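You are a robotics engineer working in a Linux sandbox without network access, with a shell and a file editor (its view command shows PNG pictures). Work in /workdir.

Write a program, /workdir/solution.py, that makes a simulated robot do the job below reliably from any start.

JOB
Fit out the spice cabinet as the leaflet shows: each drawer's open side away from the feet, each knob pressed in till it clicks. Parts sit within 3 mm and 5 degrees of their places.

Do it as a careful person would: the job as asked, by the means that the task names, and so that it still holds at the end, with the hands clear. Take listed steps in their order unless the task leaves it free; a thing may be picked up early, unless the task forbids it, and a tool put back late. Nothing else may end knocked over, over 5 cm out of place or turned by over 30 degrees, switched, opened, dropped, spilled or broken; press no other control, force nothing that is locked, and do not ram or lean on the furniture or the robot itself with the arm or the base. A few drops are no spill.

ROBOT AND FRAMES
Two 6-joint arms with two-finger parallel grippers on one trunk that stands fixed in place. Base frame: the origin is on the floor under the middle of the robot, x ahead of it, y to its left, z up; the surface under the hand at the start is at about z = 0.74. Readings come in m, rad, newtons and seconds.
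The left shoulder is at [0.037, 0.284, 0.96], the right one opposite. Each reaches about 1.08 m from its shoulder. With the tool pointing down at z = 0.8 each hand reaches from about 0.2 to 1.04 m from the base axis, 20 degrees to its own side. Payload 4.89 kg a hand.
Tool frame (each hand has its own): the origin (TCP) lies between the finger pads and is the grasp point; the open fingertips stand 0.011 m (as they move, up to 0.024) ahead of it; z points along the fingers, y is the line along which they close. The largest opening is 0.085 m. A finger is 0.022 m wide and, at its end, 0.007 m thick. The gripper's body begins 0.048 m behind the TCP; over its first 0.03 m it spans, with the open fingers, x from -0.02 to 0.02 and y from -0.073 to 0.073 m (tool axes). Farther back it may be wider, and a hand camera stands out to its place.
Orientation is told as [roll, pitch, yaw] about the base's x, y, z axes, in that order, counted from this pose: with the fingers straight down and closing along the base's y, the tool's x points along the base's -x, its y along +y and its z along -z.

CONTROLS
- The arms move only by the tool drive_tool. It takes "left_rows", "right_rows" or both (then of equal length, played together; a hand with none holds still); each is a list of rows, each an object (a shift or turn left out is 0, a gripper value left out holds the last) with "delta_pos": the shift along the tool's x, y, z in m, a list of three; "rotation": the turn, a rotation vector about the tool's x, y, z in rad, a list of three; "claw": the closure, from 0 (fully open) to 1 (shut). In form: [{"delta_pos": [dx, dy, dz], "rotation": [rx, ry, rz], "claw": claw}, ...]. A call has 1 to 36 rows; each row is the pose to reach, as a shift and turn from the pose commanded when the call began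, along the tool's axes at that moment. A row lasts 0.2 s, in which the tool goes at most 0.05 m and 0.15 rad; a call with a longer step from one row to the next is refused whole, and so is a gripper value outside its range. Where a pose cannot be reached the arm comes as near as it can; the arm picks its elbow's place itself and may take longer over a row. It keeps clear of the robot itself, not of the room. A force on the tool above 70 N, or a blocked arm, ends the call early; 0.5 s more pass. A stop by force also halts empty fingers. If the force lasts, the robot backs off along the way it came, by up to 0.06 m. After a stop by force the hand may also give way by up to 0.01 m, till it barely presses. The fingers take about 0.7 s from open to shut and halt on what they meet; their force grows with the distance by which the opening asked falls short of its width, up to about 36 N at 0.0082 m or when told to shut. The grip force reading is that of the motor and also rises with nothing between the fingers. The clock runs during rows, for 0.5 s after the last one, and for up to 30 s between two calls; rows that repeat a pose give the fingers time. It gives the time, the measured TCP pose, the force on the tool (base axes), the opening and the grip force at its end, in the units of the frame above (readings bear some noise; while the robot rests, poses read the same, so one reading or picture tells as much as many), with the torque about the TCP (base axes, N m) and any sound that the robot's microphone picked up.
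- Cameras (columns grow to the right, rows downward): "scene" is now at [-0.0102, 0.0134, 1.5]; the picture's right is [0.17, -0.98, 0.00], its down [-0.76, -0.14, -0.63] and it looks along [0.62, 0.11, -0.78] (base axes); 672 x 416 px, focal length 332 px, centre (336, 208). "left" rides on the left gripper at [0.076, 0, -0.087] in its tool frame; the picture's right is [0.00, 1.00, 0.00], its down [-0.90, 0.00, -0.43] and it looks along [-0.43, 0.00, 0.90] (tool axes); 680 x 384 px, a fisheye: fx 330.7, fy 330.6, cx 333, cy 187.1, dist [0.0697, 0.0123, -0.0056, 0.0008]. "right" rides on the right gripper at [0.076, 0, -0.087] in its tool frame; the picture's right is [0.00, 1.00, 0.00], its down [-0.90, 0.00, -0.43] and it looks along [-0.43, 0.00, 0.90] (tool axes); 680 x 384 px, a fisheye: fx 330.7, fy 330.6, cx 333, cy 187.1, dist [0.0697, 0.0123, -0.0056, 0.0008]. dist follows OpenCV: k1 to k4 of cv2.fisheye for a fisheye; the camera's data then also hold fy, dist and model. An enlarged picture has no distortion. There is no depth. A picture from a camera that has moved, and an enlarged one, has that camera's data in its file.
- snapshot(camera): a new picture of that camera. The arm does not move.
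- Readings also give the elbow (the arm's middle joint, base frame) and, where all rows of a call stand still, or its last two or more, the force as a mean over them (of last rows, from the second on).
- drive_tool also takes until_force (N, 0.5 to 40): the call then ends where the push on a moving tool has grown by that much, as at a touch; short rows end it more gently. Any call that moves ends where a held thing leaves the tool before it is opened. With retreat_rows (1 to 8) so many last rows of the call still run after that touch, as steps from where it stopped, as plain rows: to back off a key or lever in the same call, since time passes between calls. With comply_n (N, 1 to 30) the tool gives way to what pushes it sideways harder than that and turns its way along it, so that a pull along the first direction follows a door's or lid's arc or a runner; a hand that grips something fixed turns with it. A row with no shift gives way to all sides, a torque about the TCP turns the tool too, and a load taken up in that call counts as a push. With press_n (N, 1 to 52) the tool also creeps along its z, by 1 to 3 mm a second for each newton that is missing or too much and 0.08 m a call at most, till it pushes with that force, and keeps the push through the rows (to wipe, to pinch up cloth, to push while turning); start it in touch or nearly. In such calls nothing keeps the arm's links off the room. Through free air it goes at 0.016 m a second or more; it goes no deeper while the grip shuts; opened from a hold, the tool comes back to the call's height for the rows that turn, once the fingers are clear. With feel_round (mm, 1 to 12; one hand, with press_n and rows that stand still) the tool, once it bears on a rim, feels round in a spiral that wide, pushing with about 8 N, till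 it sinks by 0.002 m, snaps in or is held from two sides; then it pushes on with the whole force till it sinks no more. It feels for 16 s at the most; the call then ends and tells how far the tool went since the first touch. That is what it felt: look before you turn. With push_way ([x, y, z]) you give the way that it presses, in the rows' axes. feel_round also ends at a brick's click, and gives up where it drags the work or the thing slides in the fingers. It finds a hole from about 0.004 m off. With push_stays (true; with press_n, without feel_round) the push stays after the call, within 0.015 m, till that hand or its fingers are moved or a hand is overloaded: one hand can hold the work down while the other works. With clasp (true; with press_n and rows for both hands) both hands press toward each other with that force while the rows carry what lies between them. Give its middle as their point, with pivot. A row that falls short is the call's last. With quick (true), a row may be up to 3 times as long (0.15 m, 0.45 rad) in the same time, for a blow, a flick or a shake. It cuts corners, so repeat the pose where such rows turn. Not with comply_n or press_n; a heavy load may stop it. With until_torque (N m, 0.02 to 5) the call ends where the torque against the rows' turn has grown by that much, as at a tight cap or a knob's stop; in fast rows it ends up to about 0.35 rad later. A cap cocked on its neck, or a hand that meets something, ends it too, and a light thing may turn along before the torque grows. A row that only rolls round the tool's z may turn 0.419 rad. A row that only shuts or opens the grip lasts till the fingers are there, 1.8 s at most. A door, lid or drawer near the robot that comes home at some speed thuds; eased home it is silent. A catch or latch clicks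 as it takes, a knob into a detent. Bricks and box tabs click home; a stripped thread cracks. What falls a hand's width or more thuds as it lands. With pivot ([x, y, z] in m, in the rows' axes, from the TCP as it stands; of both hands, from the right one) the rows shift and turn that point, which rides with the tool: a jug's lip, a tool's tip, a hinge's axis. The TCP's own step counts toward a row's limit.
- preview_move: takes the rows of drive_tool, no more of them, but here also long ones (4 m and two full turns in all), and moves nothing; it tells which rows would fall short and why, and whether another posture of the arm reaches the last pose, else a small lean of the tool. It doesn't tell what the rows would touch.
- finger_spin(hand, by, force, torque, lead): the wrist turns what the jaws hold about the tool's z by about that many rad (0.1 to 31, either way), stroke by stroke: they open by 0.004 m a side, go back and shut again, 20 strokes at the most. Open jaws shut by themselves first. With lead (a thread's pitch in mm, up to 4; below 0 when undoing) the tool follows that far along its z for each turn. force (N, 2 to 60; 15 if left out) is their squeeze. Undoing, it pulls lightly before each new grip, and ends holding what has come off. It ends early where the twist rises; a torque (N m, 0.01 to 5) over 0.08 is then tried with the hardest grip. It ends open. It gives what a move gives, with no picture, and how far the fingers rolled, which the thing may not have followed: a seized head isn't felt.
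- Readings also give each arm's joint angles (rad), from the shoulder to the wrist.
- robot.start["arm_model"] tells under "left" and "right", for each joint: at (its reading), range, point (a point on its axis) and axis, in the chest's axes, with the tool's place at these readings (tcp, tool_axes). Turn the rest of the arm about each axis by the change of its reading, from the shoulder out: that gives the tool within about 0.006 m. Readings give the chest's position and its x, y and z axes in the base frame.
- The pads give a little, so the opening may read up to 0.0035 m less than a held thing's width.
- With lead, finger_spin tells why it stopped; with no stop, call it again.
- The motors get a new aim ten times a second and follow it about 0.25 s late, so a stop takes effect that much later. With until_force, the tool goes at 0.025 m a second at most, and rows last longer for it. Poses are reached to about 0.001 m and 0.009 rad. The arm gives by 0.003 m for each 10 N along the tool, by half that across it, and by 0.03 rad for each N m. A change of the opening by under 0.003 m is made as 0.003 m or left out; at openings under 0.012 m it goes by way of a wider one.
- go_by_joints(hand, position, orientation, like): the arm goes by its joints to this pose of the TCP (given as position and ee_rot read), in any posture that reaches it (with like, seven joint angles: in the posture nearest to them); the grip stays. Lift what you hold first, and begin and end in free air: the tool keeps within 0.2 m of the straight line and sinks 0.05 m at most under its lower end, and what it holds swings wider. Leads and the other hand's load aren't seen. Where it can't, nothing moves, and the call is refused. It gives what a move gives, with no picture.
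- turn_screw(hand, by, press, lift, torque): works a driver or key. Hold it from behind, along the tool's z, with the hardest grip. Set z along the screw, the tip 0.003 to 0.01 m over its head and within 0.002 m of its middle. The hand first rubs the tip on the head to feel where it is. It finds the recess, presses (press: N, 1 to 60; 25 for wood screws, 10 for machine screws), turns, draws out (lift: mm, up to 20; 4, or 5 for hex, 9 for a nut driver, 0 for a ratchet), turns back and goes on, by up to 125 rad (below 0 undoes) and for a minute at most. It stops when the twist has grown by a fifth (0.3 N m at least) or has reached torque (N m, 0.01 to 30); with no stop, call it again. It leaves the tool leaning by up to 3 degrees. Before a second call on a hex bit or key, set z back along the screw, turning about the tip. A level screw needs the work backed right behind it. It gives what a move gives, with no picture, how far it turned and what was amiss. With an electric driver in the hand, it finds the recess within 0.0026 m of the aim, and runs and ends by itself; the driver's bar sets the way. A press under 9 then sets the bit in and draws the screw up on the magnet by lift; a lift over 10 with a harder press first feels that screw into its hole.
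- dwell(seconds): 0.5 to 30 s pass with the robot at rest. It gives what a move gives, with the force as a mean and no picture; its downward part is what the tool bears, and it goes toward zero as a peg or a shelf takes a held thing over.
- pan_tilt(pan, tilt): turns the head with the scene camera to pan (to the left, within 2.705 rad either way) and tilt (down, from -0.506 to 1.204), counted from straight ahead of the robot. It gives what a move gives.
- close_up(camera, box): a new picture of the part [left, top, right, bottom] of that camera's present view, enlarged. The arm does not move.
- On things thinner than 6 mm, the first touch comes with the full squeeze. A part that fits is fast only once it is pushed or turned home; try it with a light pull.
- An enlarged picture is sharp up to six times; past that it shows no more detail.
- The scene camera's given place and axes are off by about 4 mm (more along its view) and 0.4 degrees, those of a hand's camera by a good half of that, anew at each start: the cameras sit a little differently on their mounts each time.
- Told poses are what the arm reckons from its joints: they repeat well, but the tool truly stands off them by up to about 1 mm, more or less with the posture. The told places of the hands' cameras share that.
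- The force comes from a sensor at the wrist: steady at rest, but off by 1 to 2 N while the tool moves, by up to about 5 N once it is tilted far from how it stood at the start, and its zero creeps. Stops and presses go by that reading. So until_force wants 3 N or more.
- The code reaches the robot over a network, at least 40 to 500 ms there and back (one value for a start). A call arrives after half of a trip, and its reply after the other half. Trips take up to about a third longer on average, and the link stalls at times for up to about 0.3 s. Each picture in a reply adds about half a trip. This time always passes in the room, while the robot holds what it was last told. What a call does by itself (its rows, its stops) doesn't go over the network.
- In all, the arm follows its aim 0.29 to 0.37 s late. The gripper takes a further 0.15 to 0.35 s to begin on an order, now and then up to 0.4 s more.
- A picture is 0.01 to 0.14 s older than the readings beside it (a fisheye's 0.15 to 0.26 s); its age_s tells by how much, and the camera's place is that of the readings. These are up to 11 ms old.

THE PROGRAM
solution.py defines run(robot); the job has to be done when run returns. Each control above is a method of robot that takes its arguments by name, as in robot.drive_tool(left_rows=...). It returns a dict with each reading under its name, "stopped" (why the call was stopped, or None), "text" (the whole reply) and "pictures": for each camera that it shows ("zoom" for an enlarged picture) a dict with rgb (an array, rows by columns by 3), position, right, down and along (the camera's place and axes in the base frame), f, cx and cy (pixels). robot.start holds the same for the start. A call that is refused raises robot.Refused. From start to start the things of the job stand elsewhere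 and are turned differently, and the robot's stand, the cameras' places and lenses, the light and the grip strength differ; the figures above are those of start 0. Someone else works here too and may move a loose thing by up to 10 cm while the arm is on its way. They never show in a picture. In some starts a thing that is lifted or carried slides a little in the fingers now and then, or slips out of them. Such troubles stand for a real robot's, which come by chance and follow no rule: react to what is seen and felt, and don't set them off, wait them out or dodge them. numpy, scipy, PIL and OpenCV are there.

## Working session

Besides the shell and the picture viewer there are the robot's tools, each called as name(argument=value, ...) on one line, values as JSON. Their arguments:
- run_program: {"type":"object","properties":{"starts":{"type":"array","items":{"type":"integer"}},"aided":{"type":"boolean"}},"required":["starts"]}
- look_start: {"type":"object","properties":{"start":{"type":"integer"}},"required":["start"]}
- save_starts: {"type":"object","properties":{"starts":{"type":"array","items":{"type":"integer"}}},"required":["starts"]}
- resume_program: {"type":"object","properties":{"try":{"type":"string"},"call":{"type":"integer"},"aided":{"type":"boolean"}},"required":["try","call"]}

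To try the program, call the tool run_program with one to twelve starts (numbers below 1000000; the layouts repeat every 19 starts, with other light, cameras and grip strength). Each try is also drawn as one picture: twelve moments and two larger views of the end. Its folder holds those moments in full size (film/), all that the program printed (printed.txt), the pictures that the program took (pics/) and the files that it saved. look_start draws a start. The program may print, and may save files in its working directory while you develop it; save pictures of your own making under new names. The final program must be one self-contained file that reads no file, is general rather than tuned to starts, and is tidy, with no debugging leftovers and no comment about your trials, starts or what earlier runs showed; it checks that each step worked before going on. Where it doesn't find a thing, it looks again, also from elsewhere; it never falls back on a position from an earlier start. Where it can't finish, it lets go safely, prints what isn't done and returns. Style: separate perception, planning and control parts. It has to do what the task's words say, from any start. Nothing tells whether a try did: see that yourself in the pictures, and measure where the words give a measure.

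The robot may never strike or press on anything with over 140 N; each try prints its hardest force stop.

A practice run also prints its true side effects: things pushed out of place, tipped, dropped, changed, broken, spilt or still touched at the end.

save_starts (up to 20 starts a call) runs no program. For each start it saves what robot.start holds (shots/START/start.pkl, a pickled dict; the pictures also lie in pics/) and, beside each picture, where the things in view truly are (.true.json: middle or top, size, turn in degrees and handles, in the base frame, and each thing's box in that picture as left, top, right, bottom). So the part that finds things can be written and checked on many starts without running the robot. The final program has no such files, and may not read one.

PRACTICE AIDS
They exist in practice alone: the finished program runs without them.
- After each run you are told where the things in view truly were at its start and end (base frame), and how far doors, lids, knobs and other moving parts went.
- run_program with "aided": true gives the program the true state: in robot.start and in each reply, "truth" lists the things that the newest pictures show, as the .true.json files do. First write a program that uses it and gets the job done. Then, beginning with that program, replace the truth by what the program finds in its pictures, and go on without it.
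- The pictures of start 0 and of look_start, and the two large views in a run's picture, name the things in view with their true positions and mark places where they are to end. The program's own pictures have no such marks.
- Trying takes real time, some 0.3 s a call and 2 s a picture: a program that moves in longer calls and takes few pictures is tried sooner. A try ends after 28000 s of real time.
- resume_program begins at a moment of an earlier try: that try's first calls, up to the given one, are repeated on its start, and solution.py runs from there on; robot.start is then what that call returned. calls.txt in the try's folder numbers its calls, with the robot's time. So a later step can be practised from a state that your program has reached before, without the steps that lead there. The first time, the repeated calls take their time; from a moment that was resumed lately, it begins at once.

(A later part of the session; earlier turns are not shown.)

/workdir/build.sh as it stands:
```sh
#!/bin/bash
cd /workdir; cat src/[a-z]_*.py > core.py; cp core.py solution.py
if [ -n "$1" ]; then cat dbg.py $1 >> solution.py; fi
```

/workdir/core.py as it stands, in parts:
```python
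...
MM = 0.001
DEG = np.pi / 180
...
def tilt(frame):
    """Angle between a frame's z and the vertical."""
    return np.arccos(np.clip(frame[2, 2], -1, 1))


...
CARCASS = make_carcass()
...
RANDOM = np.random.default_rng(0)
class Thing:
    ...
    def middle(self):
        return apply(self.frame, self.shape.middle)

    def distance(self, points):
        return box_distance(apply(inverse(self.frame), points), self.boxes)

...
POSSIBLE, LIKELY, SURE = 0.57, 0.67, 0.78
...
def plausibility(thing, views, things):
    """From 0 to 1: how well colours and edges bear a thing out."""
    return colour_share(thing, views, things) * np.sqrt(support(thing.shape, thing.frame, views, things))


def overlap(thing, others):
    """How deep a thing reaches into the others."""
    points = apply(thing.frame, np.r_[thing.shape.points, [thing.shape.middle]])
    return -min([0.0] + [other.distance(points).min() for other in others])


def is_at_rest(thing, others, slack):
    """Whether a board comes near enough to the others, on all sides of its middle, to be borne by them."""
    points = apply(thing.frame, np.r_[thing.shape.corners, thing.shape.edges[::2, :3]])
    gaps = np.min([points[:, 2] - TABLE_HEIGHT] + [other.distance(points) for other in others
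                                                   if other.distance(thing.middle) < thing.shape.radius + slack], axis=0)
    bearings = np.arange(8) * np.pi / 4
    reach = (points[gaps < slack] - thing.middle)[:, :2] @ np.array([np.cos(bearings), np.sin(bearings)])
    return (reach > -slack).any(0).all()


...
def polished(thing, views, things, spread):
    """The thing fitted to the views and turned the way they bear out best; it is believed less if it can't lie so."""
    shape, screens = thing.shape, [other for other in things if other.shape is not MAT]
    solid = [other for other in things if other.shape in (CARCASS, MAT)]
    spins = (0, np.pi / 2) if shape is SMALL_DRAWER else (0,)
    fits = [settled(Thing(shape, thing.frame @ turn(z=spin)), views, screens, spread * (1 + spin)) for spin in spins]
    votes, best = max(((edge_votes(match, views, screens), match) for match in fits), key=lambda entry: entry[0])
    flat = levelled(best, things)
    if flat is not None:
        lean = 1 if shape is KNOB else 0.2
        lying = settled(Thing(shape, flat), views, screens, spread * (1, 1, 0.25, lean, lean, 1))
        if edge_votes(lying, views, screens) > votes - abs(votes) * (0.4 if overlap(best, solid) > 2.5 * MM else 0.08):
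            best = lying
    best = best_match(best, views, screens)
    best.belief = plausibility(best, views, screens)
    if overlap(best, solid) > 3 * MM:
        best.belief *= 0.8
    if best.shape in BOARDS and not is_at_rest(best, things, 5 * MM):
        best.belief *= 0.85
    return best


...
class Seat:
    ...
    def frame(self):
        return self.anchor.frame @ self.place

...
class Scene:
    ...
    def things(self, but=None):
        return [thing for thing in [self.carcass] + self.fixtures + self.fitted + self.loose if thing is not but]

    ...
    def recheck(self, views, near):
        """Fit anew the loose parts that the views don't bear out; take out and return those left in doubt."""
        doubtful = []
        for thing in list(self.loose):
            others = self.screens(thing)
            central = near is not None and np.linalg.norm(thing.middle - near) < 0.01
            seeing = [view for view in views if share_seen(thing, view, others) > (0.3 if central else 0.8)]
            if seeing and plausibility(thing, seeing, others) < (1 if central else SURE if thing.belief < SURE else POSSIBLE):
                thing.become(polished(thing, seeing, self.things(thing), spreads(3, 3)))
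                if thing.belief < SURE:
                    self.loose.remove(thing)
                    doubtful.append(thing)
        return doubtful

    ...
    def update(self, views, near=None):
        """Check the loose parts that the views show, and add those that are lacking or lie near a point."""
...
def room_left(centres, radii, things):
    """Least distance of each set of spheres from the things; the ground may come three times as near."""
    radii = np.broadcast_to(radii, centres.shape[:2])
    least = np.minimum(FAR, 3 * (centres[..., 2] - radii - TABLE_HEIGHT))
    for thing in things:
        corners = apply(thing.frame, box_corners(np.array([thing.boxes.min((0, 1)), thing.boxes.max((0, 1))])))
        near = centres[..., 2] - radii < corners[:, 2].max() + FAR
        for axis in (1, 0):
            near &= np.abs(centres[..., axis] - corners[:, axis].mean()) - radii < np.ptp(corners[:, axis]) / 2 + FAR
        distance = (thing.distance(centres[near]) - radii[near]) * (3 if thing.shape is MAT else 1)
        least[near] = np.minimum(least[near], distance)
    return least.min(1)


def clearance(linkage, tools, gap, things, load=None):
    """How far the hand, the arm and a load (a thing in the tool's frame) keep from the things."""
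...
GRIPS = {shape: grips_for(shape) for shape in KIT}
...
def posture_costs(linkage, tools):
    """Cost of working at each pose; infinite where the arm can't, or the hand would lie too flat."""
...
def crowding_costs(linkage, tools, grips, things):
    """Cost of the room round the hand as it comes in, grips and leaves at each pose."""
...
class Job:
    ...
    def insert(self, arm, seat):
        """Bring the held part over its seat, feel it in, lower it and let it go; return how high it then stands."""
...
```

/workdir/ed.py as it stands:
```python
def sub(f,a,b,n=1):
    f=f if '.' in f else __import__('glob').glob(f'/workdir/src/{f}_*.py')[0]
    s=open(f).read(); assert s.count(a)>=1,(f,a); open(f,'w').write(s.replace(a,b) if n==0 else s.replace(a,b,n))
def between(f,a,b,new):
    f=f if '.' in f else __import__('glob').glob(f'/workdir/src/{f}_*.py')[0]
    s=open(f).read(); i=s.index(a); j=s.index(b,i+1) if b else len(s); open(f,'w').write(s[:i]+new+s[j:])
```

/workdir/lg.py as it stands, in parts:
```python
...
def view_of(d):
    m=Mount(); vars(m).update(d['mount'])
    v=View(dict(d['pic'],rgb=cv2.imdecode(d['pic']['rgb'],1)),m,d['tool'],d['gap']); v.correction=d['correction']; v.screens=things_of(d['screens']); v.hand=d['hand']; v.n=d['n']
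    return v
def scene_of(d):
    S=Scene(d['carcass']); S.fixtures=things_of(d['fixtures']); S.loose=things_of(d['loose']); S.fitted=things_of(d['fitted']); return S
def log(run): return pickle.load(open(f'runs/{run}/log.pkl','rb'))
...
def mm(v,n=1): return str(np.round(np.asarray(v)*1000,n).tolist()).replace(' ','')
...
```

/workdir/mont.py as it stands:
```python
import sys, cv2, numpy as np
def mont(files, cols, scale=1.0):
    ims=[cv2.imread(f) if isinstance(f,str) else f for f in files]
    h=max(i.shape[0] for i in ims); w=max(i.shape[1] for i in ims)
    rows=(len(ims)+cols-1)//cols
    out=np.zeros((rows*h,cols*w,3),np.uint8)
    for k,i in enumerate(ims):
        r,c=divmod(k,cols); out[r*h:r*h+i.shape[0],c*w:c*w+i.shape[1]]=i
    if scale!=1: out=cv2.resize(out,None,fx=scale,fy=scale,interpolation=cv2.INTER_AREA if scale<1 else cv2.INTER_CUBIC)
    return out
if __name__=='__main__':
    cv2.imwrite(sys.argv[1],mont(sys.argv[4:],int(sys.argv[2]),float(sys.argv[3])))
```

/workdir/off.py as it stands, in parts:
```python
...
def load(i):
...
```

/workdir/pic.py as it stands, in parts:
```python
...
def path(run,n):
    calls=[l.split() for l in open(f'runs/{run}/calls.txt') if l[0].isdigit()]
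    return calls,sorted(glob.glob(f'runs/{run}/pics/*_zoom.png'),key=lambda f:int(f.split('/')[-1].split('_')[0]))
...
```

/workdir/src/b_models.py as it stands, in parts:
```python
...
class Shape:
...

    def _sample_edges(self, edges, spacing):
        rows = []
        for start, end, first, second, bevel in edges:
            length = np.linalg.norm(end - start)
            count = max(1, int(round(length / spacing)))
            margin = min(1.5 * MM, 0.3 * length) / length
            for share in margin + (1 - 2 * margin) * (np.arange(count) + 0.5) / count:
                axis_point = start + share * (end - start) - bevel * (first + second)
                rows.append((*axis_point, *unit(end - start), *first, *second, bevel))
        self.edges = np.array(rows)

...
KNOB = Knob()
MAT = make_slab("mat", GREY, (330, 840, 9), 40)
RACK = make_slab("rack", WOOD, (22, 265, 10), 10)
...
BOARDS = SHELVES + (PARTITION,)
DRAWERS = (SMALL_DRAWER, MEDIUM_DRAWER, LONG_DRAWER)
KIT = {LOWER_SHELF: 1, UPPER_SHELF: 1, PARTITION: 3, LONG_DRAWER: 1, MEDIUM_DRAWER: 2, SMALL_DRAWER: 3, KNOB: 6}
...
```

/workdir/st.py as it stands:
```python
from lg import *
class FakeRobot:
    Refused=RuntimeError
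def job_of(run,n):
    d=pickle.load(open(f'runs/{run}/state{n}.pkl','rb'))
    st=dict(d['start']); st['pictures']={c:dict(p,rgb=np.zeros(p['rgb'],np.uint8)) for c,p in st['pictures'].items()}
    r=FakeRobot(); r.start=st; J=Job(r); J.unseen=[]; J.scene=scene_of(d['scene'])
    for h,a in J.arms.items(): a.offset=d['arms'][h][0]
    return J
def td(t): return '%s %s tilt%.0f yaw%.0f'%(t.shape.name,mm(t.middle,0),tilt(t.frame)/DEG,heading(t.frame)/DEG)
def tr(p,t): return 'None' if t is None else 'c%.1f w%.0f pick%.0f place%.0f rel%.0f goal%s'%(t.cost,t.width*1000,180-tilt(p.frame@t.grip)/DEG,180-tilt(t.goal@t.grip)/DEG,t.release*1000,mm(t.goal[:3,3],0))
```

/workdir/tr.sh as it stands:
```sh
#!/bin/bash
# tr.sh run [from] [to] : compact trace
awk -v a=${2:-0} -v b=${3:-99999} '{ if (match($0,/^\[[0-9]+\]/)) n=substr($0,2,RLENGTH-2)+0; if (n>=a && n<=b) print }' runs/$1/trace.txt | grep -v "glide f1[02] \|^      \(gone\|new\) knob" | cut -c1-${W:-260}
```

```bash
cd /workdir && export OMP_NUM_THREADS=1; cat > t3.py <<'E'
from st import *
J=job_of('018_start6',892); p=min(J.scene.loose,key=lambda t:np.linalg.norm(t.middle[:2]-np.array((439,-170))*MM))
a=J.arms['right']
near=[t for t in J.scene.things(p) if t.distance(p.middle)<0.12]
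for t in near: print(td(t),mm(t.distance(p.middle)))
for g in GRIPS[KNOB]:
    tools=p.frame@g.frames; tools=tools[np.isfinite(posture_costs(a.linkage,tools))]
    tools=tools[np.isfinite(crowding_costs(a.linkage,tools,g,[]))]
    c=np.array([np.minimum(clearance(a.linkage,tools,g.opening,[t]),clearance(a.linkage,tools,g.width,[t])) for t in near])
    k=c.min(0).argmax(); print('w%.0f'%(g.width*1000),mm(c[:,k]),np.round(tools[k][:3,1],2),np.round(tools[k][:3,2],2),mm(tools[k][:3,3]))
E
python3 t3.py
```

```text
carcass [581.0,1.0,792.0] tilt0 yaw0 80.6
mat [570.0,1.0,744.0] tilt0 yaw0 11.1
rack [459.0,-270.0,754.0] tilt0 yaw1 8.1
holder [544.0,-202.0,754.0] tilt0 yaw-179 85.6
long drawer [523.0,0.0,795.0] tilt0 yaw1 99.0
w21 [22.3,-3.4,-2.2,22.3,22.3] [-0.81 -0.52 -0.26] [ 0.11  0.29 -0.95] [430.1,-163.4,777.4]
w21 [23.8,-1.9,-1.2,23.8,23.8] [0.81 0.52 0.26] [-0.33  0.77 -0.54] [437.4,-173.4,774.7]
w21 [31.6,6.5,1.1,31.6,31.6] [-0.81 -0.52 -0.26] [ 0.11  0.29 -0.95] [428.4,-162.3,780.7]
w30 [37.7,12.0,-3.4,37.7,37.7] [-0.53  0.85 -0.07] [ 0.04 -0.06 -1.  ] [433.3,-170.6,778.1]
w24 [14.8,7.7,-4.1,14.8,14.8] [ 0.55  0.84 -0.03] [ 0.25 -0.2  -0.95] [436.8,-163.5,777.9]
w27 [39.1,13.4,-3.7,39.1,39.1] [-0.99  0.14 -0.05] [ 0.04 -0.06 -1.  ] [434.8,-176.2,778.5]
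w29 [-1.9,8.8,-1.5,34.5,5.3] [ 0.06  1.   -0.06] [-0.47 -0.03 -0.88] [446.0,-166.6,778.8]
w30 [37.0,11.3,-3.1,37.0,37.0] [-0.2   0.98 -0.07] [ 0.04 -0.06 -1.  ] [436.1,-167.6,778.0]
w30 [40.0,21.0,-0.4,40.0,40.0] [-0.53  0.85 -0.07] [ 0.04 -0.06 -1.  ] [433.2,-170.4,781.1]
w24 [40.0,22.2,-1.4,40.0,40.0] [-0.99 -0.12 -0.03] [ 0.04 -0.06 -1.  ] [436.4,-171.9,781.3]
w27 [40.0,22.4,-1.0,40.0,40.0] [-0.99  0.14 -0.05] [ 0.04 -0.06 -1.  ] [434.7,-176.0,781.5]
w29 [40.0,21.6,-0.7,40.0,40.0] [-0.92  0.39 -0.06] [ 0.04 -0.06 -1.  ] [433.4,-175.4,781.4]
w30 [39.2,20.3,-0.2,40.0,40.0] [-0.2   0.98 -0.07] [ 0.04 -0.06 -1.  ] [435.9,-167.4,781.0]
```

```bash
cd /workdir && export OMP_NUM_THREADS=1; python3 - <<'E'
from ed import *
sub('f','''        distance = (thing.distance(centres[near]) - radii[near]) * (3 if thing.shape is MAT else 1)
        least[near] = np.minimum(least[near], distance)''','''        distance = thing.distance(centres[near]) - radii[near] + 2 * MM * (thing.shape is RACK)
        least[near] = np.minimum(least[near], distance * (3 if thing.shape is MAT else 1))''')
sub('f','the ground may come three times as near."""','the ground and the rack may be all but grazed."""')
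E
./build.sh; grep -n -B5 -A3 "left the tool" runs/018_start9/trace.txt | cut -c1-170 | head -30; W=170 ./tr.sh 018_start9 590 640 | head -20;  W=150 ./tr.sh 018_start12 1225 1262 | head; grep -B8 SEARCH runs/018_start9/trace.txt runs/018_start4/trace.txt | cut -c1-170 | head -40
```

```text
127-[342] ATTEMPT small drawer [536.9,214.2,833.8] cpu180
128-[347]  update 3s
129-[347]  refine True small drawer [559.0,361.0,787.0] tilt1.0 b0.86 ~small spice  e[-1.3,0.0,-0.1] tilt0 dyaw-0.5 [None, 0.01]
130-[347]  take left c1.4 w51 pick16(cam+0.3) place15 rel23.0
131-[352]    taken gap50.9 refit [0.3,-1.0,0.9][0.7,0.2,0.4] off [0.3,0.0,0.3][0.0,0.2,0.0]
132:[354]    ! drive_tool stopped in row 10 (left hand): the held thing left the tool; the commanded pose is now the measured one ['heard: thud'] t9.2 after lift-off ['[6
133-[354] MISHAP in insert the small drawer has slipped
134-[354]  UNLOAD
135-[356]  LOOK_ROUND [640.0,395.0,1139.0]
[598]    feel True 15 ..-1>-0.2,-0.3,0.3 ..-1>-0.3,-0.2,0.2 ..-1>-0.4,-0.4,0.3 ..-1>-0.2,-0.6,0.1 ..-1>-0.2,-0.5,0.1 ..-1>-0.1,-0.5,-0.0 ..-1>-0.1,-0.7,-0.1 ..-1>-0.2,-0.
[605]    pressed 0.3
[607]    inspect medium drawer [481.0,198.0,795.0] tilt0.0 b0.88 ~medium spice e[1.6,1.4,0.3] tilt0 dyaw-0.3 [-0.4,0.5,0.0][0.0,-0.0,-0.1]
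[607] ATTEMPT long drawer [424.9,150.2,833.8] cpu315
[611]  update 0s
[611]  refine True long drawer [336.0,444.0,786.0] tilt1.7 b0.85 ~long spice d e[0.5,0.6,-0.6] tilt0 dyaw-0.1 [None, -0.03]
[611]  take left c6.2 w51 pick16(cam+0.3) place15 rel23.0
[616]    taken gap50.9 refit [-0.8,-1.1,0.7][1.0,-0.7,0.2] off [-0.4,-0.0,-0.6][-0.0,0.1,0.0]
[616] MISHAP in insert the left arm has no clear way
[616]  UNLOAD
[621]    in_hand [1.2,2.0,2.1][0.4,-0.6,0.1] long drawer [510.0,452.0,811.0] tilt0.6 b0.94 ~long spice d e[0.2,3.0,-1.5] tilt1 dyaw0.2 ['0.94']
[623]    glide f4 left [0.7,0.3,2.0] F [-0.5  0.9 -0.3]
[625]    put down long drawer [511.0,450.0,787.0] tilt0.1 b1.00
[627]  LOOK_ROUND [511.0,450.0,787.0]
[635]  update 1s 
      gone long drawer [403.0,347.0,894.0] tilt97.5 b0.00
[635] ATTEMPT long drawer [424.7,150.1,833.8] cpu320
[639]  update 0s
[639]  refine True long drawer [512.0,449.0,786.0] tilt0.9 b0.92 ~long spice d e[-0.1,0.7,-0.7] tilt0 dyaw-0.3 [0.35, 0.01]
[639]  take left c1.2 w51 pick1(cam-0.0) place0 rel23.0
[1232]    feel True 7 ..-1>-0.3,0.4,0.2 ..-1>-0.6,0.9,0.9 ..-1>-0.7,1.6,2.8 .+1-1>-0.4,-0.1,-0.6 ..-1>-0.1,-0.1,-0.9
[1238]    ! drive_tool  ['heard: snap'] t2.2 after lift-off ['[633.0,100.0,880.0]']
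[1238]    glide f35 left [0.4,-0.2,12.2] F [-3.7 -0.4 25.2]
[1239]    pressed 0.2
[1241]    inspect knob [634.0,101.0,841.0] tilt0.0 b0.99 ~peg knob e[-1.1,0.7,-0.3] tilt0 dyaw-7.0 [0.7,-0.3,-0.0][0.0,0.0,-0.0]
[1241] ATTEMPT knob [576.6,52.6,855.3] cpu121
[1241]  SEARCH
[1258]  update 2s 
      gone medium drawer [913.0,28.0,883.0] tilt111.0 b0.23 
[1258] ATTEMPT knob [576.6,52.6,855.3] cpu123
runs/018_start9/trace.txt-[413]    align scene [-0.1,-0.1,0.2][0.0,-0.0,0.1] sup0.97 n 68
runs/018_start9/trace.txt-[413]    in_hand [0.1,0.5,1.9][0.5,0.8,0.7] small drawer [538.0,215.0,876.0] tilt1.1 b0.58 ~small spice  e[0.5,0.5,0.4] tilt1 dyaw-0.2 ['0.58', 
runs/018_start9/trace.txt-[429]    feel True 15 ..-1>0.1,-0.4,0.1 ..-1>-0.2,-0.3,0.1 ..-1>0.0,-0.2,0.1 ..-1>0.1,-0.2,-0.1 ..-1>0.0,-0.2,-0.1 ..-1>-0.1,-0.1,-0.3 ..-1>0.1,
runs/018_start9/trace.txt-[430]    glide f10 left [0.4,-0.6,-0.4] F [-1.9 -1.4 -2.3]
runs/018_start9/trace.txt-[435]    glide f12 left [-0.3,-0.0,12.0] F [-0.5 -0.2  1.8]
runs/018_start9/trace.txt-[436]    pressed -0.0
runs/018_start9/trace.txt-[438]    inspect small drawer [538.0,214.0,795.0] tilt0.0 b0.84 ~small spice  e[1.6,1.5,0.3] tilt0 dyaw-0.3 [0.6,0.5,0.0][0.0,0.0,-0.1]
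runs/018_start9/trace.txt-[438] ATTEMPT small drawer [536.8,149.9,833.8] cpu289
runs/018_start9/trace.txt:[438]  SEARCH
--
runs/018_start4/trace.txt-[666]    align scene [0.1,-0.0,-0.0][-0.0,0.0,-0.0] sup0.97 n 160
runs/018_start4/trace.txt-[666]    in_hand [0.1,0.4,0.2][-0.0,0.4,0.1] medium drawer [634.0,23.0,880.0] tilt1.7 b0.95 ~medium spice e[0.3,0.5,0.6] tilt1 dyaw0.6 ['0.95', 
runs/018_start4/trace.txt-[682]    feel True 15 ..-1>-0.1,0.6,0.1 ..-1>0.1,0.7,0.4 ..-1>0.2,0.5,-0.1 ..-1>0.1,0.8,-0.1 ..-1>-0.0,0.7,-0.5 ..-1>0.1,0.8,-0.2 ..-1>0.2,1.0,0
runs/018_start4/trace.txt-[683]    glide f10 left [0.3,0.1,0.1] F [ 1.  -0.4 -0.2]
runs/018_start4/trace.txt-[688]    glide f12 left [-0.2,-0.0,12.0] F [0.6 0.3 1.7]
runs/018_start4/trace.txt-[689]    pressed 0.0
runs/018_start4/trace.txt-[692]    inspect medium drawer [634.0,23.0,796.0] tilt0.8 b0.94 ~medium spice e[0.5,-2.3,-0.2] tilt0 dyaw0.6 [0.9,-1.9,0.0][0.0,0.0,0.0]
runs/018_start4/trace.txt-[692] ATTEMPT medium drawer [729.0,26.0,833.4] cpu211
runs/018_start4/trace.txt:[692]  SEARCH
--
runs/018_start4/trace.txt-      gone knob [464.0,-17.0,756.0] tilt41.2 b0.53 ~peg knob e[-0.8,1.5,-3.6] tilt93 dyaw-145.0 
runs/018_start4/trace.txt-      new knob [464.0,-18.0,756.0] tilt90.8 b0.69 ~peg knob e[-1.3,0.6,-3.6] tilt93 dyaw18.4
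runs/018_start4/trace.txt-[736]  update 8s 
runs/018_start4/trace.txt-      gone knob [535.0,-330.0,770.0] tilt93.6 b0.60 ~peg knob e[-2.7,1.7,10.2] tilt93 dyaw21.0 
runs/018_start4/trace.txt-      new knob [539.0,-337.0,764.0] tilt67.0 b0.75 ~peg knob e[0.8,-4.5,4.5] tilt93 dyaw-35.7
runs/018_start4/trace.txt-[744]  update 9s
runs/018_start4/trace.txt-[744]    UNKNOWN medium spice drawer [597.0,321.0,787.0] tilt 0 yaw 7.0
runs/018_start4/trace.txt-[744] ATTEMPT medium drawer [729.0,26.0,833.4] cpu245
runs/018_start4/trace.txt:[744]  SEARCH
```

```bash
cd /workdir && export OMP_NUM_THREADS=1; for s in 4 5 6 7 9 12; do echo "== $s"; awk '/^\[/{n=$1} /^      new/ && !/~/{print n,$0} /UNKNOWN/{print $0}' runs/018_start$s/trace.txt | awk '{$1=$1};1' | cut -c1-90 | grep -v "knob.*,7[456].\.0\]" | head -24; done; sed -n '/^def dropping/,$p' dbg.py | tail -22
```

```text
== 4
[230] new one-groove shelf [260.0,-401.0,775.0] tilt5.2 b0.74
[558] UNKNOWN medium spice drawer [597.0,321.0,787.0] tilt 0 yaw 7.0
[744] UNKNOWN medium spice drawer [597.0,321.0,787.0] tilt 0 yaw 7.0
== 5
== 6
[539] new knob [333.0,296.0,831.0] tilt51.1 b0.61
== 7
== 9
[285] new long drawer [407.0,353.0,894.0] tilt97.1 b0.65
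== 12
[702] new medium drawer [917.0,29.0,881.0] tilt112.3 b0.61
    rows+=[{k_:v for k_,v in rows[-1].items() if k_!='claw'}]*2; f(**{hand+'_rows':rows}); r=dict(f(**{hand+'_rows':[{'claw':1.0}]})); NCALL[0]+=2
    r['stopped']='TEST the held thing left the tool'; r['text']+='\n'+r['stopped']
    return r
_plan_route=plan_route
def plan_route(linkage,start,goal,gap,things,load=None):
    route=_plan_route(linkage,start,goal,gap,things,load)
    if load is not None and route is not None:
        key=DROP.get('seat')
        if DROP['p'] and DROP['done'].get(key,0)<DROP['most'] and (DROP['kinds'] is None or load.shape in DROP['kinds']):
            DROP['done'][key]=DROP['done'].get(key,0)+1
            if DROP['rng'].random()<DROP['p']: DROP['row']=int(DROP['rng'].integers(int(DROP.get('late',0)*len(route)),len(route))); say('   will drop at row',DROP['row'],'of',len(route))
    return route
wrap(Job,'fill',before=lambda s,seat:DROP.__setitem__('seat',id(seat)))
wrap(G,'trace_board',before=lambda *a:time.process_time(),after=lambda r,c,*a:say('   traced %.0fs'%(time.process_time()-c),tdesc(r)))
def truth_after(r,c,s,p,shapes):
    for x in SPY[0].truth:
        if 'tilt' in x and 'knob' not in x['name'] or 'knob' in x['name'] and DROP.get('knobs'):
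            q=np.array(x['centre'])
            if np.linalg.norm((q-p)[:2])<0.25 and not any(np.linalg.norm(t.middle-q)<0.006 for t in s.scene.loose+s.scene.fitted) and any(w in x['name'] for w in ('shelf','partition','drawer','knob')): say('   UNKNOWN',x['name'],mm(q,0),'tilt',x['tilt'],'yaw',x['yaw'])
    LOG.append(dict(tag='truth',n=NCALL[0],views=[],things=[],scene=scene_dump(),truth=SPY[0].truth))
wrap(Job,'look_round',after=truth_after)
wrap(Job,'steps',after=lambda r,c,s:0)
```

```bash
cd /workdir && export OMP_NUM_THREADS=1; W=150 ./tr.sh 018_start4 537 770 | grep -v "align\|knob\|feel\|glide" | head -50; W=150 ./tr.sh 018_start9 270 345 | grep -v "align\|knob\|feel\|glide" | head -30
```

```text
[537]    inspect small drawer [618.0,-34.0,797.0] tilt0.8 b0.94 ~small spice  e[0.8,-2.0,1.6] tilt0 dyaw0.6 [0.6,-2.6,-0.0][0.1,0.0,-0.0]
[537] ATTEMPT small drawer [745.5,-29.7,833.9] cpu160
[543]  update 1s 
      gone small drawer [729.0,285.0,792.0] tilt1.2 b0.00
[548]  update 1s
[548] MISHAP in attempt the small drawer is not where it was seen
[550]    carcass True [1.0,-0.0,0.0][0.0,-0.0,0.0] sup0.82
[550]  LOOK_ROUND [726.0,272.0,786.0]
[558]  update 40s 
      gone medium drawer [618.0,214.0,787.0] tilt4.2 b0.00 
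      gone medium drawer [622.0,347.0,788.0] tilt7.5 b0.54 
      new small drawer [613.0,324.0,787.0] tilt0.6 b0.79 ~medium spice e[16.5,3.3,0.5] tilt0 dyaw0.3 
      new small drawer [729.0,410.0,787.0] tilt2.2 b0.86 ~small spice  e[1.6,0.1,-0.6] tilt1 dyaw-0.1 
      new medium drawer [622.0,395.0,789.0] tilt1.0 b0.82 ~medium spice e[1.9,-0.6,2.1] tilt0 dyaw-0.4
[558]    UNKNOWN medium spice drawer [597.0,321.0,787.0] tilt 0 yaw 7.0
[558] ATTEMPT small drawer [746.6,-29.7,833.9] cpu203
[562]  update 1s
[562]  refine True small drawer [727.0,411.0,788.0] tilt1.1 b0.94 ~small spice  e[0.4,0.6,-0.2] tilt1 dyaw-0.8 [0.66, 0.0]
[562]  take left c1.1 w51 pick1(cam+0.0) place1 rel17.0
[567]    taken gap50.9 refit [-0.3,0.2,-0.5][0.3,-0.1,0.4] off [0.1,0.0,-0.1][0.0,0.0,0.0]
[571]    carcass True [-0.7,-0.1,0.0][0.0,-0.0,-0.1] sup0.79
[573]    in_hand [0.1,0.7,-0.4][-0.1,0.8,0.2] small drawer [745.0,-31.0,879.0] tilt1.6 b0.97 ~small spice  e[-0.8,0.3,-0.3] tilt1 dyaw-0.2 ['0.97', '0
[600]    pressed 0.5
[603]    inspect small drawer [746.0,-30.0,795.0] tilt0.9 b0.94 ~small spice  e[0.3,-0.5,0.4] tilt0 dyaw0.2 [0.9,-0.2,0.0][0.0,0.0,-0.3]
[603] ATTEMPT small drawer [681.8,-30.4,834.5] cpu206
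[608]  update 1s
[608]  refine True small drawer [727.0,349.0,788.0] tilt0.5 b0.88 ~small spice  e[0.6,0.5,1.0] tilt0 dyaw-0.6 [0.78, -0.01]
[608]  take left c1.1 w51 pick1(cam+0.0) place1 rel17.0
[615]    taken gap50.9 refit [0.1,0.5,-0.6][-0.4,0.2,-0.0] off [-0.2,0.0,0.3][0.0,0.2,0.0]
[618]    carcass True [0.7,0.0,0.0][0.0,-0.0,0.0] sup0.78
[620]    in_hand [1.2,-0.2,-0.1][0.1,0.3,-0.4] small drawer [683.0,-30.0,879.0] tilt0.5 b0.99 ~small spice  e[0.9,0.5,-0.2] tilt0 dyaw-0.1 ['0.99', '0
[644]    pressed -0.1
[648]    inspect small drawer [682.0,-33.0,796.0] tilt0.8 b0.96 ~small spice  e[0.2,-2.6,1.0] tilt0 dyaw0.0 [0.0,-1.8,0.0][0.0,0.0,-0.5]
[648] ATTEMPT medium drawer [634.0,25.1,834.3] cpu208
[653]  update 1s
[653]  refine True medium drawer [621.0,396.0,787.0] tilt0.6 b0.88 ~medium spice e[1.1,0.2,0.2] tilt0 dyaw-0.7 [0.69, -0.08]
[653]  take left c1.1 w51 pick1(cam+0.0) place1 rel17.0
[660]    taken gap50.9 refit [-1.1,0.2,0.0][0.7,-0.0,0.1] off [-0.0,0.0,-0.0][-0.0,-0.0,0.0]
[664]    carcass True [-1.0,-0.0,-0.0][0.0,-0.0,-0.0] sup0.97
[666]    in_hand [0.1,0.4,0.2][-0.0,0.4,0.1] medium drawer [634.0,23.0,880.0] tilt1.7 b0.95 ~medium spice e[0.3,0.5,0.6] tilt1 dyaw0.6 ['0.95', '0.97'
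[689]    pressed 0.0
[692]    inspect medium drawer [634.0,23.0,796.0] tilt0.8 b0.94 ~medium spice e[0.5,-2.3,-0.2] tilt0 dyaw0.6 [0.9,-1.9,0.0][0.0,0.0,0.0]
[692] ATTEMPT medium drawer [729.0,26.0,833.4] cpu211
[692]  SEARCH
[719]  update 12s 
[719]  LOOK_ROUND [681.0,154.0,792.0]
[727]  update 3s 
[736]  update 8s 
[744]  update 9s
[744]    UNKNOWN medium spice drawer [597.0,321.0,787.0] tilt 0 yaw 7.0
[271]    pressed -0.3
[275]    inspect partition [536.0,184.0,790.0] tilt0.1 b0.76 ~partition e[-1.5,2.0,-0.2] tilt0 dyaw-0.1 [-1.2,1.9,0.0][-0.0,-0.0,0.1]
[275] ATTEMPT small drawer [536.6,86.1,833.8] cpu82
[279]  update 15s 
      gone small drawer [546.0,420.0,789.0] tilt0.7 b0.32
[285]  update 61s 
      new long drawer [407.0,353.0,894.0] tilt97.1 b0.65
[285] MISHAP in attempt the small drawer is not where it was seen
[287]  LOOK_ROUND [548.0,416.0,789.0]
[296]  update 16s 
      new small drawer [559.0,362.0,788.0] tilt0.8 b0.83 ~small spice  e[-0.7,1.0,1.2] tilt0 dyaw-0.4
[296] ATTEMPT small drawer [536.5,86.1,833.8] cpu176
[300]  update 1s
[300]  refine False small drawer [575.0,520.0,786.0] tilt0.3 b0.82 ~small spice  e[-0.3,2.1,-0.6] tilt0 dyaw-0.7 [0.02, -0.01]
[305]  update 1s
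[305]  refine True small drawer [575.0,516.0,786.0] tilt0.4 b0.80 ~small spice  e[0.2,-1.7,-0.6] tilt0 dyaw-0.1 [0.67, 0.08]
[305]  take left c1.0 w60 pick0(cam+0.0) place0 rel8.0
[311]    taken gap60.8 refit [-1.4,3.1,0.7][-0.6,-0.3,-0.5] off [0.6,0.0,0.3][0.0,0.0,0.0]
[316]    in_hand [-0.1,2.4,0.2][0.0,0.8,0.3] small drawer [539.0,87.0,879.0] tilt0.8 b0.98 ~small spice  e[-0.2,0.5,-0.0] tilt0 dyaw0.2 ['0.98', '0.95
[339]    pressed 0.2
[342]    inspect small drawer [536.0,86.0,795.0] tilt0.0 b0.91 ~small spice  e[1.4,0.1,0.3] tilt0 dyaw-0.2 [-0.2,-0.1,0.0][0.0,0.0,-0.0]
[342] ATTEMPT small drawer [536.9,214.2,833.8] cpu180
```

```bash
cd /workdir && export OMP_NUM_THREADS=1; python3 - <<'E'
from ed import *
sub('d','    if best.shape in BOARDS and not is_at_rest(best, things, 5 * MM):','    if not is_at_rest(best, things, 5 * MM):')
sub('d','"""Whether a board comes near enough','"""Whether a thing comes near enough')
sub('d','''        doubtful = []
        for thing in list(self.loose):
''','''        doubtful, shapes = [], [thing.shape for thing in self.loose + self.fitted]
        for thing in list(self.loose):
            surplus = thing.shape in DRAWERS and shapes.count(thing.shape) > KIT[thing.shape]
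''')
sub('d','''            if seeing and plausibility(thing, seeing, others) < (1 if central else SURE if thing.belief < SURE else POSSIBLE):
''','''            wanted = 1 if central or surplus else SURE if thing.belief < SURE else POSSIBLE
            if seeing and plausibility(thing, seeing, others) < wanted:
''')
sub('d','''                if thing.belief < SURE:
                    self.loose.remove(thing)''','''                if thing.belief < SURE or surplus:
                    self.loose.remove(thing)''')
E
./build.sh x0.py; cat t_sv.py | head -30; time python3 t_sv.py 018_start4 018_start9 2>&1 | tail -44 | cut -c1-150
```

```text
from lg import *
import json,glob,core
def truth(start):
    T=[]
    for f in glob.glob(f'shots/{start}/pics/*.true.json'):
        for x in json.load(open(f))['things']:
            if not any(y['name']==x['name'] and np.allclose(y['centre'],x['centre'],atol=0.003) for y in T): T.append(x)
    return T
for run in sys.argv[1:]:
    L=log(run); e=L[0]; V=[view_of(d) for d in e['views']]; S=scene_of(e['scene']); t0=time.process_time()
    old=things_of(L[1]['things']); S.update(V)
    T=[x for x in truth(int(run.split('start')[1])%19) if any(w in x['name'] for w in ('shelf','partition','drawer','knob'))]
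    out=[]
    for t in S.loose:
        x=min(T,key=lambda x:np.linalg.norm(x['centre']-t.middle)); d=np.linalg.norm(x['centre']-t.middle)
        bad=d>0.004 or x['name'][:3]!=t.shape.name[:3] and t.shape is not KNOB or abs((tilt(t.frame)/DEG-x['tilt']+90)%180-90)>12
        out.append('%s%.2f%s'%(t.shape.name[0],t.belief,'(!%s %.0f t%.0f/%.0f)'%(x['name'][:3],d*1000,tilt(t.frame)/DEG,x['tilt']) if bad else ''))
    print(run,'%.0fs'%(time.process_time()-t0),len(old),len(S.loose),' '.join(out),flush=True)
Traceback (most recent call last):
  File "/workdir/t_sv.py", line 11, in <module>
    old=things_of(L[1]['things']); S.update(V)
                                   ~~~~~~~~^^^
  File "/workdir/core.py", line 1398, in update
    self.add(self.identify(view, pixel, [shape for shape in shapes if shape is not UPPER_SHELF], views))
             ~~~~~~~~~~~~~^^^^^^^^^^^^^^^^^^^^^^^^^^^^^^^^^^^^^^^^^^^^^^^^^^^^^^^^^^^^^^^^^^^^^^^^^^^^^
  File "/workdir/core.py", line 1351, in identify
    thing = polished(Thing(shape, frame), seeing, self.things(), spreads(1.5, 3 if shape is KNOB else 1.5))
  File "/workdir/core.py", line 1067, in polished
    if not is_at_rest(best, things, 5 * MM):
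           ~~~~~~~~~~^^^^^^^^^^^^^^^^^^^^^^
  File "/workdir/core.py", line 1029, in is_at_rest
    points = apply(thing.frame, np.r_[thing.shape.corners, thing.shape.edges[::2, :3]])
                                                           ~~~~~~~~~~~~~~~~~^^^^^^^^^
IndexError: too many indices for array: array is 1-dimensional, but 2 were indexed
real	1m9.511s
user	1m6.066s
sys	0m1.430s
```

```bash
cd /workdir && export OMP_NUM_THREADS=1; sed -n '/^class Shape/,/def hides/p' src/b_models.py | head -32
```

```text
class Shape:
    """A rigid thing made of coloured boxes, with the edges that show in a picture."""

    def __init__(self, name, blocks, edges, spacing, spins=(0,), walls=None):
        self.name = name
        self.boxes = np.array([corners for corners, _ in blocks])
        self.walls = self.boxes if walls is None else np.array(walls)
        self.cores = self.boxes
        self.colour = blocks[0][1]
        self.spins = [turn(z=spin * DEG) for spin in spins]
        self.corners = np.concatenate([box_corners(corners) for corners in self.boxes])
        self.middle = (self.corners.min(0) + self.corners.max(0)) / 2
        self.radius = np.linalg.norm(self.corners - self.middle, axis=1).max()
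        self._sample_surface(blocks, spacing * MM)
        self._sample_edges(edges, spacing * MM / 3)

    def _sample_surface(self, blocks, spacing):
        rows = []
        for (corners, colour), axis, high in itertools.product(blocks, range(3), (0, 1)):
            size = corners[1] - corners[0]
            counts = np.maximum(np.round(size / spacing), 1).astype(int)
            counts[axis] = 1
            cells = (np.indices(counts).reshape(3, -1).T + 0.5) / counts
            cells[:, axis] = high
            normal = np.eye(3)[axis] * (2 * high - 1)
            area = np.prod(np.delete(size / counts, axis))
            rows += [(*point, *normal, area, colour) for point in corners[0] + cells * size
                     if box_distance(point + 0.1 * MM * normal, self.boxes) > 0]
        rows = np.array(rows)
        self.points, self.normals = rows[:, :3], rows[:, 3:6]
        self.areas, self.colours = rows[:, 6], rows[:, 7].astype(int)
```

```bash
cd /workdir && export OMP_NUM_THREADS=1; python3 - <<'E'
from ed import *
sub('d','np.r_[thing.shape.corners, thing.shape.edges[::2, :3]])','np.r_[thing.shape.corners, thing.shape.points, thing.shape.edges[::2, :3]])')
s=open('src/b_models.py').read(); i=s.index('def _sample_edges'); print(s[i:i+700])
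E
```

```text
def _sample_edges(self, edges, spacing):
        rows = []
        for start, end, first, second, bevel in edges:
            length = np.linalg.norm(end - start)
            count = max(1, int(round(length / spacing)))
            margin = min(1.5 * MM, 0.3 * length) / length
            for share in margin + (1 - 2 * margin) * (np.arange(count) + 0.5) / count:
                axis_point = start + share * (end - start) - bevel * (first + second)
                rows.append((*axis_point, *unit(end - start), *first, *second, bevel))
        self.edges = np.array(rows)

    def hides(self, eye, points):
        return sight_blocked(eye, points, self.walls)

    def outline(self, eye):
        
```

```bash
cd /workdir && export OMP_NUM_THREADS=1; python3 - <<'E'
from ed import *
sub('d','np.r_[thing.shape.corners, thing.shape.points, thing.shape.edges[::2, :3]])','np.r_[thing.shape.corners, thing.shape.edges[::2, :3]])')
sub('b','self.edges = np.array(rows)','self.edges = np.array(rows).reshape(-1, 13)')
E
./build.sh x0.py; (python3 t_sv.py 018_start4 018_start9 018_start6 > tmp/a.txt 2>&1 &  python3 t_sv.py 018_start5 018_start7 018_start12 > tmp/b.txt 2>&1; wait); cat tmp/a.txt tmp/b.txt | cut -c1-330
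```

```text
018_start4 79s 17 17 l0.92 m0.78 m0.77 s0.80 s0.70 s0.74(!sma 10 t3/15) p0.79 o0.90 p0.80 o0.76(!thr 70 t121/0) p0.78(!par 5 t1/0) k0.67 k0.82(!peg 96 t69/93) k0.74 k0.78 k0.70 k0.79
018_start9 83s 17 16 s0.70 l0.99 s0.73 m0.76 m0.84 s0.74(!sma 5 t89/88) o0.91 p0.71 p0.71 o0.89(!thr 1 t0/0) p0.69 k0.82(!peg 96 t76/93) k0.78(!peg 3 t56/93) k0.84(!peg 5 t89/93) k0.81(!peg 5 t90/93) k0.85
018_start6 88s 17 17 m0.98 m0.71 s0.70 s0.78 s0.73 l0.80 p0.65 o0.84(!thr 3 t1/0) o0.84 p0.70(!par 5 t0/0) p0.64 k0.73 k0.79 k0.69 k0.79(!par 69 t89/0) k0.89 k0.60(!peg 3 t78/93)
018_start5 55s 17 16 l0.86 m0.88 m0.92 s0.88 s0.88 s0.96 o0.89 p0.69(!par 5 t1/0) o0.95(!thr 2 t0/0) p0.71 k0.66(!peg 4 t95/93) k0.75(!peg 10 t14/93) k0.74 k0.67(!peg 5 t94/93) k0.73(!peg 5 t91/93) k0.86(!peg 127 t90/93)
018_start7 81s 17 17 m0.69 s0.80 l0.85 m0.79 s0.73(!sma 14 t0/0) s0.76 p0.69 o0.79 p0.63(!par 6 t1/0) o0.81(!thr 3 t1/0) p0.70 k0.67(!peg 4 t86/93) k0.77 k0.69 k0.91 k0.75(!peg 5 t90/93) k0.85(!par 115 t66/0)
018_start12 41s 17 17 l0.99 m0.90 m0.91 s0.90 s0.87 s0.78(!sma 9 t0/13) p0.75 o0.85 p0.87 o0.83(!thr 1 t0/0) p0.85 k0.86 k0.85 k0.78 k0.79 k0.84(!par 150 t90/0) k0.72
```

```bash
cd /workdir && export OMP_NUM_THREADS=1; cat > t_sv2.py <<'E'
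import sys,os
if os.environ.get('CORE'): sys.path.insert(0,os.environ['CORE'])
from lg import *
import json,glob,core
def truth(start):
    T=[]
    for f in glob.glob(f'shots/{start}/pics/*.true.json'):
        for x in json.load(open(f))['things']:
            if not any(y['name']==x['name'] and np.allclose(y['centre'],x['centre'],atol=0.003) for y in T): T.append(x)
    return T
for run in sys.argv[2:]:
  for seed in eval(sys.argv[1]):
    core.RANDOM.bit_generator.state=np.random.default_rng(seed).bit_generator.state
    L=log(run); e=L[0]; V=[view_of(d) for d in e['views']]; S=scene_of(e['scene']); t0=time.process_time()
    S.update(V)
    T=[x for x in truth(int(run.split('start')[1])%19) if any(w in x['name'] for w in ('shelf','partition','drawer','knob'))]
    out=[]; err=[]
    for t in S.loose:
        x=min(T,key=lambda x:np.linalg.norm(x['centre']-t.middle)); d=np.linalg.norm(x['centre']-t.middle)
        if d>0.008 and (t.shape is not KNOB or d<0.03) or x['name'][:3]!=t.shape.name[:3] and t.shape in DRAWERS: out.append('%s%.2f(%s %.0f t%.0f/%.0f)'%(t.shape.name[0],t.belief,x['name'][:3],d*1000,tilt(t.frame)/DEG,x['tilt']))
        elif d<0.008: err.append(d)
    print(run,'%.0fs'%(time.process_time()-t0),''.join(sorted(t.shape.name[0] for t in S.loose)),len(S.loose),'err%.1f'%(np.mean(err)*1000),'b%.2f'%np.mean([t.belief for t in S.loose]),' '.join(out),flush=True)
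E
mkdir -p oldcore; cat old/src6/[a-z]_*.py > oldcore/core.py; R="018_start4 018_start9 018_start6 018_start5 018_start7 018_start12"; (CORE=oldcore timeout 1500 python3 t_sv2.py 1,2 $R > tmp/a.txt 2>&1 &  timeout 1500 python3 t_sv2.py 1,2 $R > tmp/b.txt 2>&1; wait); cat tmp/a.txt; echo; cat tmp/b.txt
```

```text
Still running in the background as job /tmp/bash_jobs.1000/ae0f181bb0e9 (pid 6360).
```

```bash
cd /workdir; cat tmp/a.txt; echo; cat tmp/b.txt
```

```text
018_start4 84s kkkkkklmmoopppsss 17 err2.7 b0.78 s0.79(sma 9 t2/15)
018_start4 66s kkkkkklmmoopppsss 17 err2.7 b0.78 
018_start9 66s kkkkkklmmoopppsss 17 err2.9 b0.79 
018_start9 65s kkkkkklmmoopppsss 17 err2.7 b0.80 k0.62(peg 8 t24/93)
018_start6 83s kkkkkklmmoopppsss 17 err2.6 b0.76 
018_start6 80s kkkkkklmmoopppsss 17 err3.2 b0.76 k0.58(peg 12 t41/93)
018_start5 38s kkkkkklmmoopppsss 17 err3.2 b0.81 
018_start5 40s kkkkkklmmoopppsss 17 err3.2 b0.81 
018_start7 55s kkkkkklmmoopppsss 17 err3.5 b0.78 s0.86(sma 14 t1/0)
018_start7 90s kkkkkklmmoopppsss 17 err3.6 b0.76 s0.65(sma 24 t4/0)
018_start12 34s kkkkkklmmoopppsss 17 err1.8 b0.85 s0.92(sma 9 t0/13)
018_start12 34s kkkkkklmmoopppsss 17 err1.8 b0.85 s0.91(sma 9 t0/13)

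018_start4 70s kkkkkklmmoopppsss 17 err1.9 b0.78 o0.74(thr 66 t54/0)
018_start4 98s kkkkkklmmoopppsss 17 err2.2 b0.78 
018_start9 77s kkkkkklmmoopppsss 17 err2.5 b0.79 
018_start9 79s kkkkklmmoopppsss 16 err2.4 b0.80 
018_start6 87s kkkkkklmmoopppsss 17 err2.3 b0.76 
018_start6 82s kkkkkklmmoopppsss 17 err2.2 b0.76 k0.69(peg 9 t20/93)
018_start5 46s kkkkkklmmooppsss 16 err2.8 b0.82 
018_start5 42s kkkkkklmmooppsss 16 err2.9 b0.82 
018_start7 71s kkkkkklmmoopppsss 17 err3.1 b0.75 s0.73(sma 13 t0/0)
018_start7 74s kkkkkklmmoopppsss 17 err3.2 b0.77 
018_start12 37s kkkkkklmmoopppsss 17 err1.2 b0.84 s0.73(sma 9 t0/13)
018_start12 34s kkkkkklmmoopppsss 17 err1.3 b0.84 s0.79(sma 8 t0/13)
```

```bash
cd /workdir && export OMP_NUM_THREADS=1; cat > t4.py <<'E'
from st import *
import core
run=sys.argv[1]; names=sys.argv[2].split(',')
core.RANDOM.bit_generator.state=np.random.default_rng(1).bit_generator.state
L=log(run); e=L[0]; V=[view_of(d) for d in e['views']]; S=scene_of(e['scene'])
P=core.polished
def pol(t,v,th,sp):
    r=P(t,v,th,sp)
    if any(n in t.shape.name for n in names) and r.belief>0.45:
        scr=[o for o in th if o.shape is not MAT]
        print(td(t),'->',td(r),'b%.2f pl%.2f ov%.1f rest%d'%(r.belief,plausibility(r,v,scr),1000*overlap(r,[o for o in th if o.shape in (MAT,CARCASS)]),is_at_rest(r,th,0.005)))
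    return r
core.polished=pol
S.update(V)
E
python3 t4.py 018_start5 partition > tmp/a.txt & python3 t4.py 018_start4 shelf > tmp/b.txt; wait; head -20 tmp/a.txt; echo; head -20 tmp/b.txt
```

```text
partition [447.0,-204.0,784.0] tilt0 yaw180 -> partition [443.0,-205.0,779.0] tilt2 yaw-179 b0.57 pl0.71 ov4.5 rest1
partition [445.0,-204.0,784.0] tilt1 yaw177 -> partition [442.0,-205.0,779.0] tilt1 yaw-179 b0.55 pl0.68 ov4.5 rest1
partition [446.0,-204.0,787.0] tilt7 yaw179 -> partition [444.0,-206.0,781.0] tilt5 yaw-180 b0.54 pl0.68 ov4.3 rest1
partition [447.0,-203.0,784.0] tilt107 yaw158 -> partition [444.0,-205.0,780.0] tilt105 yaw156 b0.47 pl0.55 ov1.3 rest0
partition [444.0,-274.0,784.0] tilt0 yaw-180 -> partition [442.0,-276.0,789.0] tilt1 yaw-180 b0.69 pl0.81 ov-0.0 rest0
partition [446.0,-275.0,789.0] tilt12 yaw1 -> partition [442.0,-276.0,784.0] tilt0 yaw0 b0.77 pl0.77 ov-0.0 rest1
partition [437.0,-275.0,787.0] tilt172 yaw-179 -> partition [442.0,-276.0,784.0] tilt180 yaw-180 b0.76 pl0.76 ov-0.0 rest1
partition [449.0,-276.0,790.0] tilt163 yaw-179 -> partition [451.0,-277.0,789.0] tilt164 yaw180 b0.65 pl0.65 ov-0.0 rest1
partition [446.0,-204.0,784.0] tilt0 yaw-180 -> partition [443.0,-205.0,779.0] tilt2 yaw-179 b0.56 pl0.70 ov4.5 rest1
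partition [445.0,-203.0,785.0] tilt178 yaw-3 -> partition [443.0,-205.0,779.0] tilt178 yaw1 b0.56 pl0.71 ov4.5 rest1
partition [450.0,-204.0,784.0] tilt73 yaw-15 -> partition [447.0,-204.0,783.0] tilt72 yaw-20 b0.47 pl0.55 ov0.3 rest0
partition [446.0,-345.0,784.0] tilt0 yaw180 -> partition [447.0,-345.0,787.0] tilt1 yaw-178 b0.71 pl0.71 ov-0.0 rest1
partition [444.0,-346.0,784.0] tilt1 yaw1 -> partition [447.0,-345.0,787.0] tilt1 yaw2 b0.71 pl0.71 ov-0.0 rest1
partition [447.0,-345.0,789.0] tilt15 yaw-1 -> partition [448.0,-345.0,792.0] tilt13 yaw-0 b0.55 pl0.65 ov-0.0 rest0
partition [449.0,-345.0,787.0] tilt8 yaw2 -> partition [447.0,-345.0,784.0] tilt0 yaw2 b0.70 pl0.70 ov-0.0 rest1

one-groove shelf [678.0,-276.0,784.0] tilt0 yaw180 -> one-groove shelf [677.0,-275.0,783.0] tilt0 yaw0 b0.89 pl0.89 ov1.6 rest1
one-groove shelf [737.0,-276.0,784.0] tilt0 yaw-180 -> one-groove shelf [738.0,-277.0,783.0] tilt3 yaw-180 b0.67 pl0.84 ov4.3 rest1
one-groove shelf [741.0,-274.0,810.0] tilt17 yaw177 -> one-groove shelf [741.0,-271.0,809.0] tilt17 yaw178 b0.60 pl0.70 ov-0.0 rest0
one-groove shelf [738.0,-277.0,792.0] tilt5 yaw1 -> one-groove shelf [739.0,-278.0,791.0] tilt5 yaw1 b0.68 pl0.80 ov0.8 rest0
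one-groove shelf [746.0,-290.0,848.0] tilt53 yaw179 -> one-groove shelf [741.0,-293.0,848.0] tilt54 yaw180 b0.74 pl0.87 ov-0.0 rest0
```

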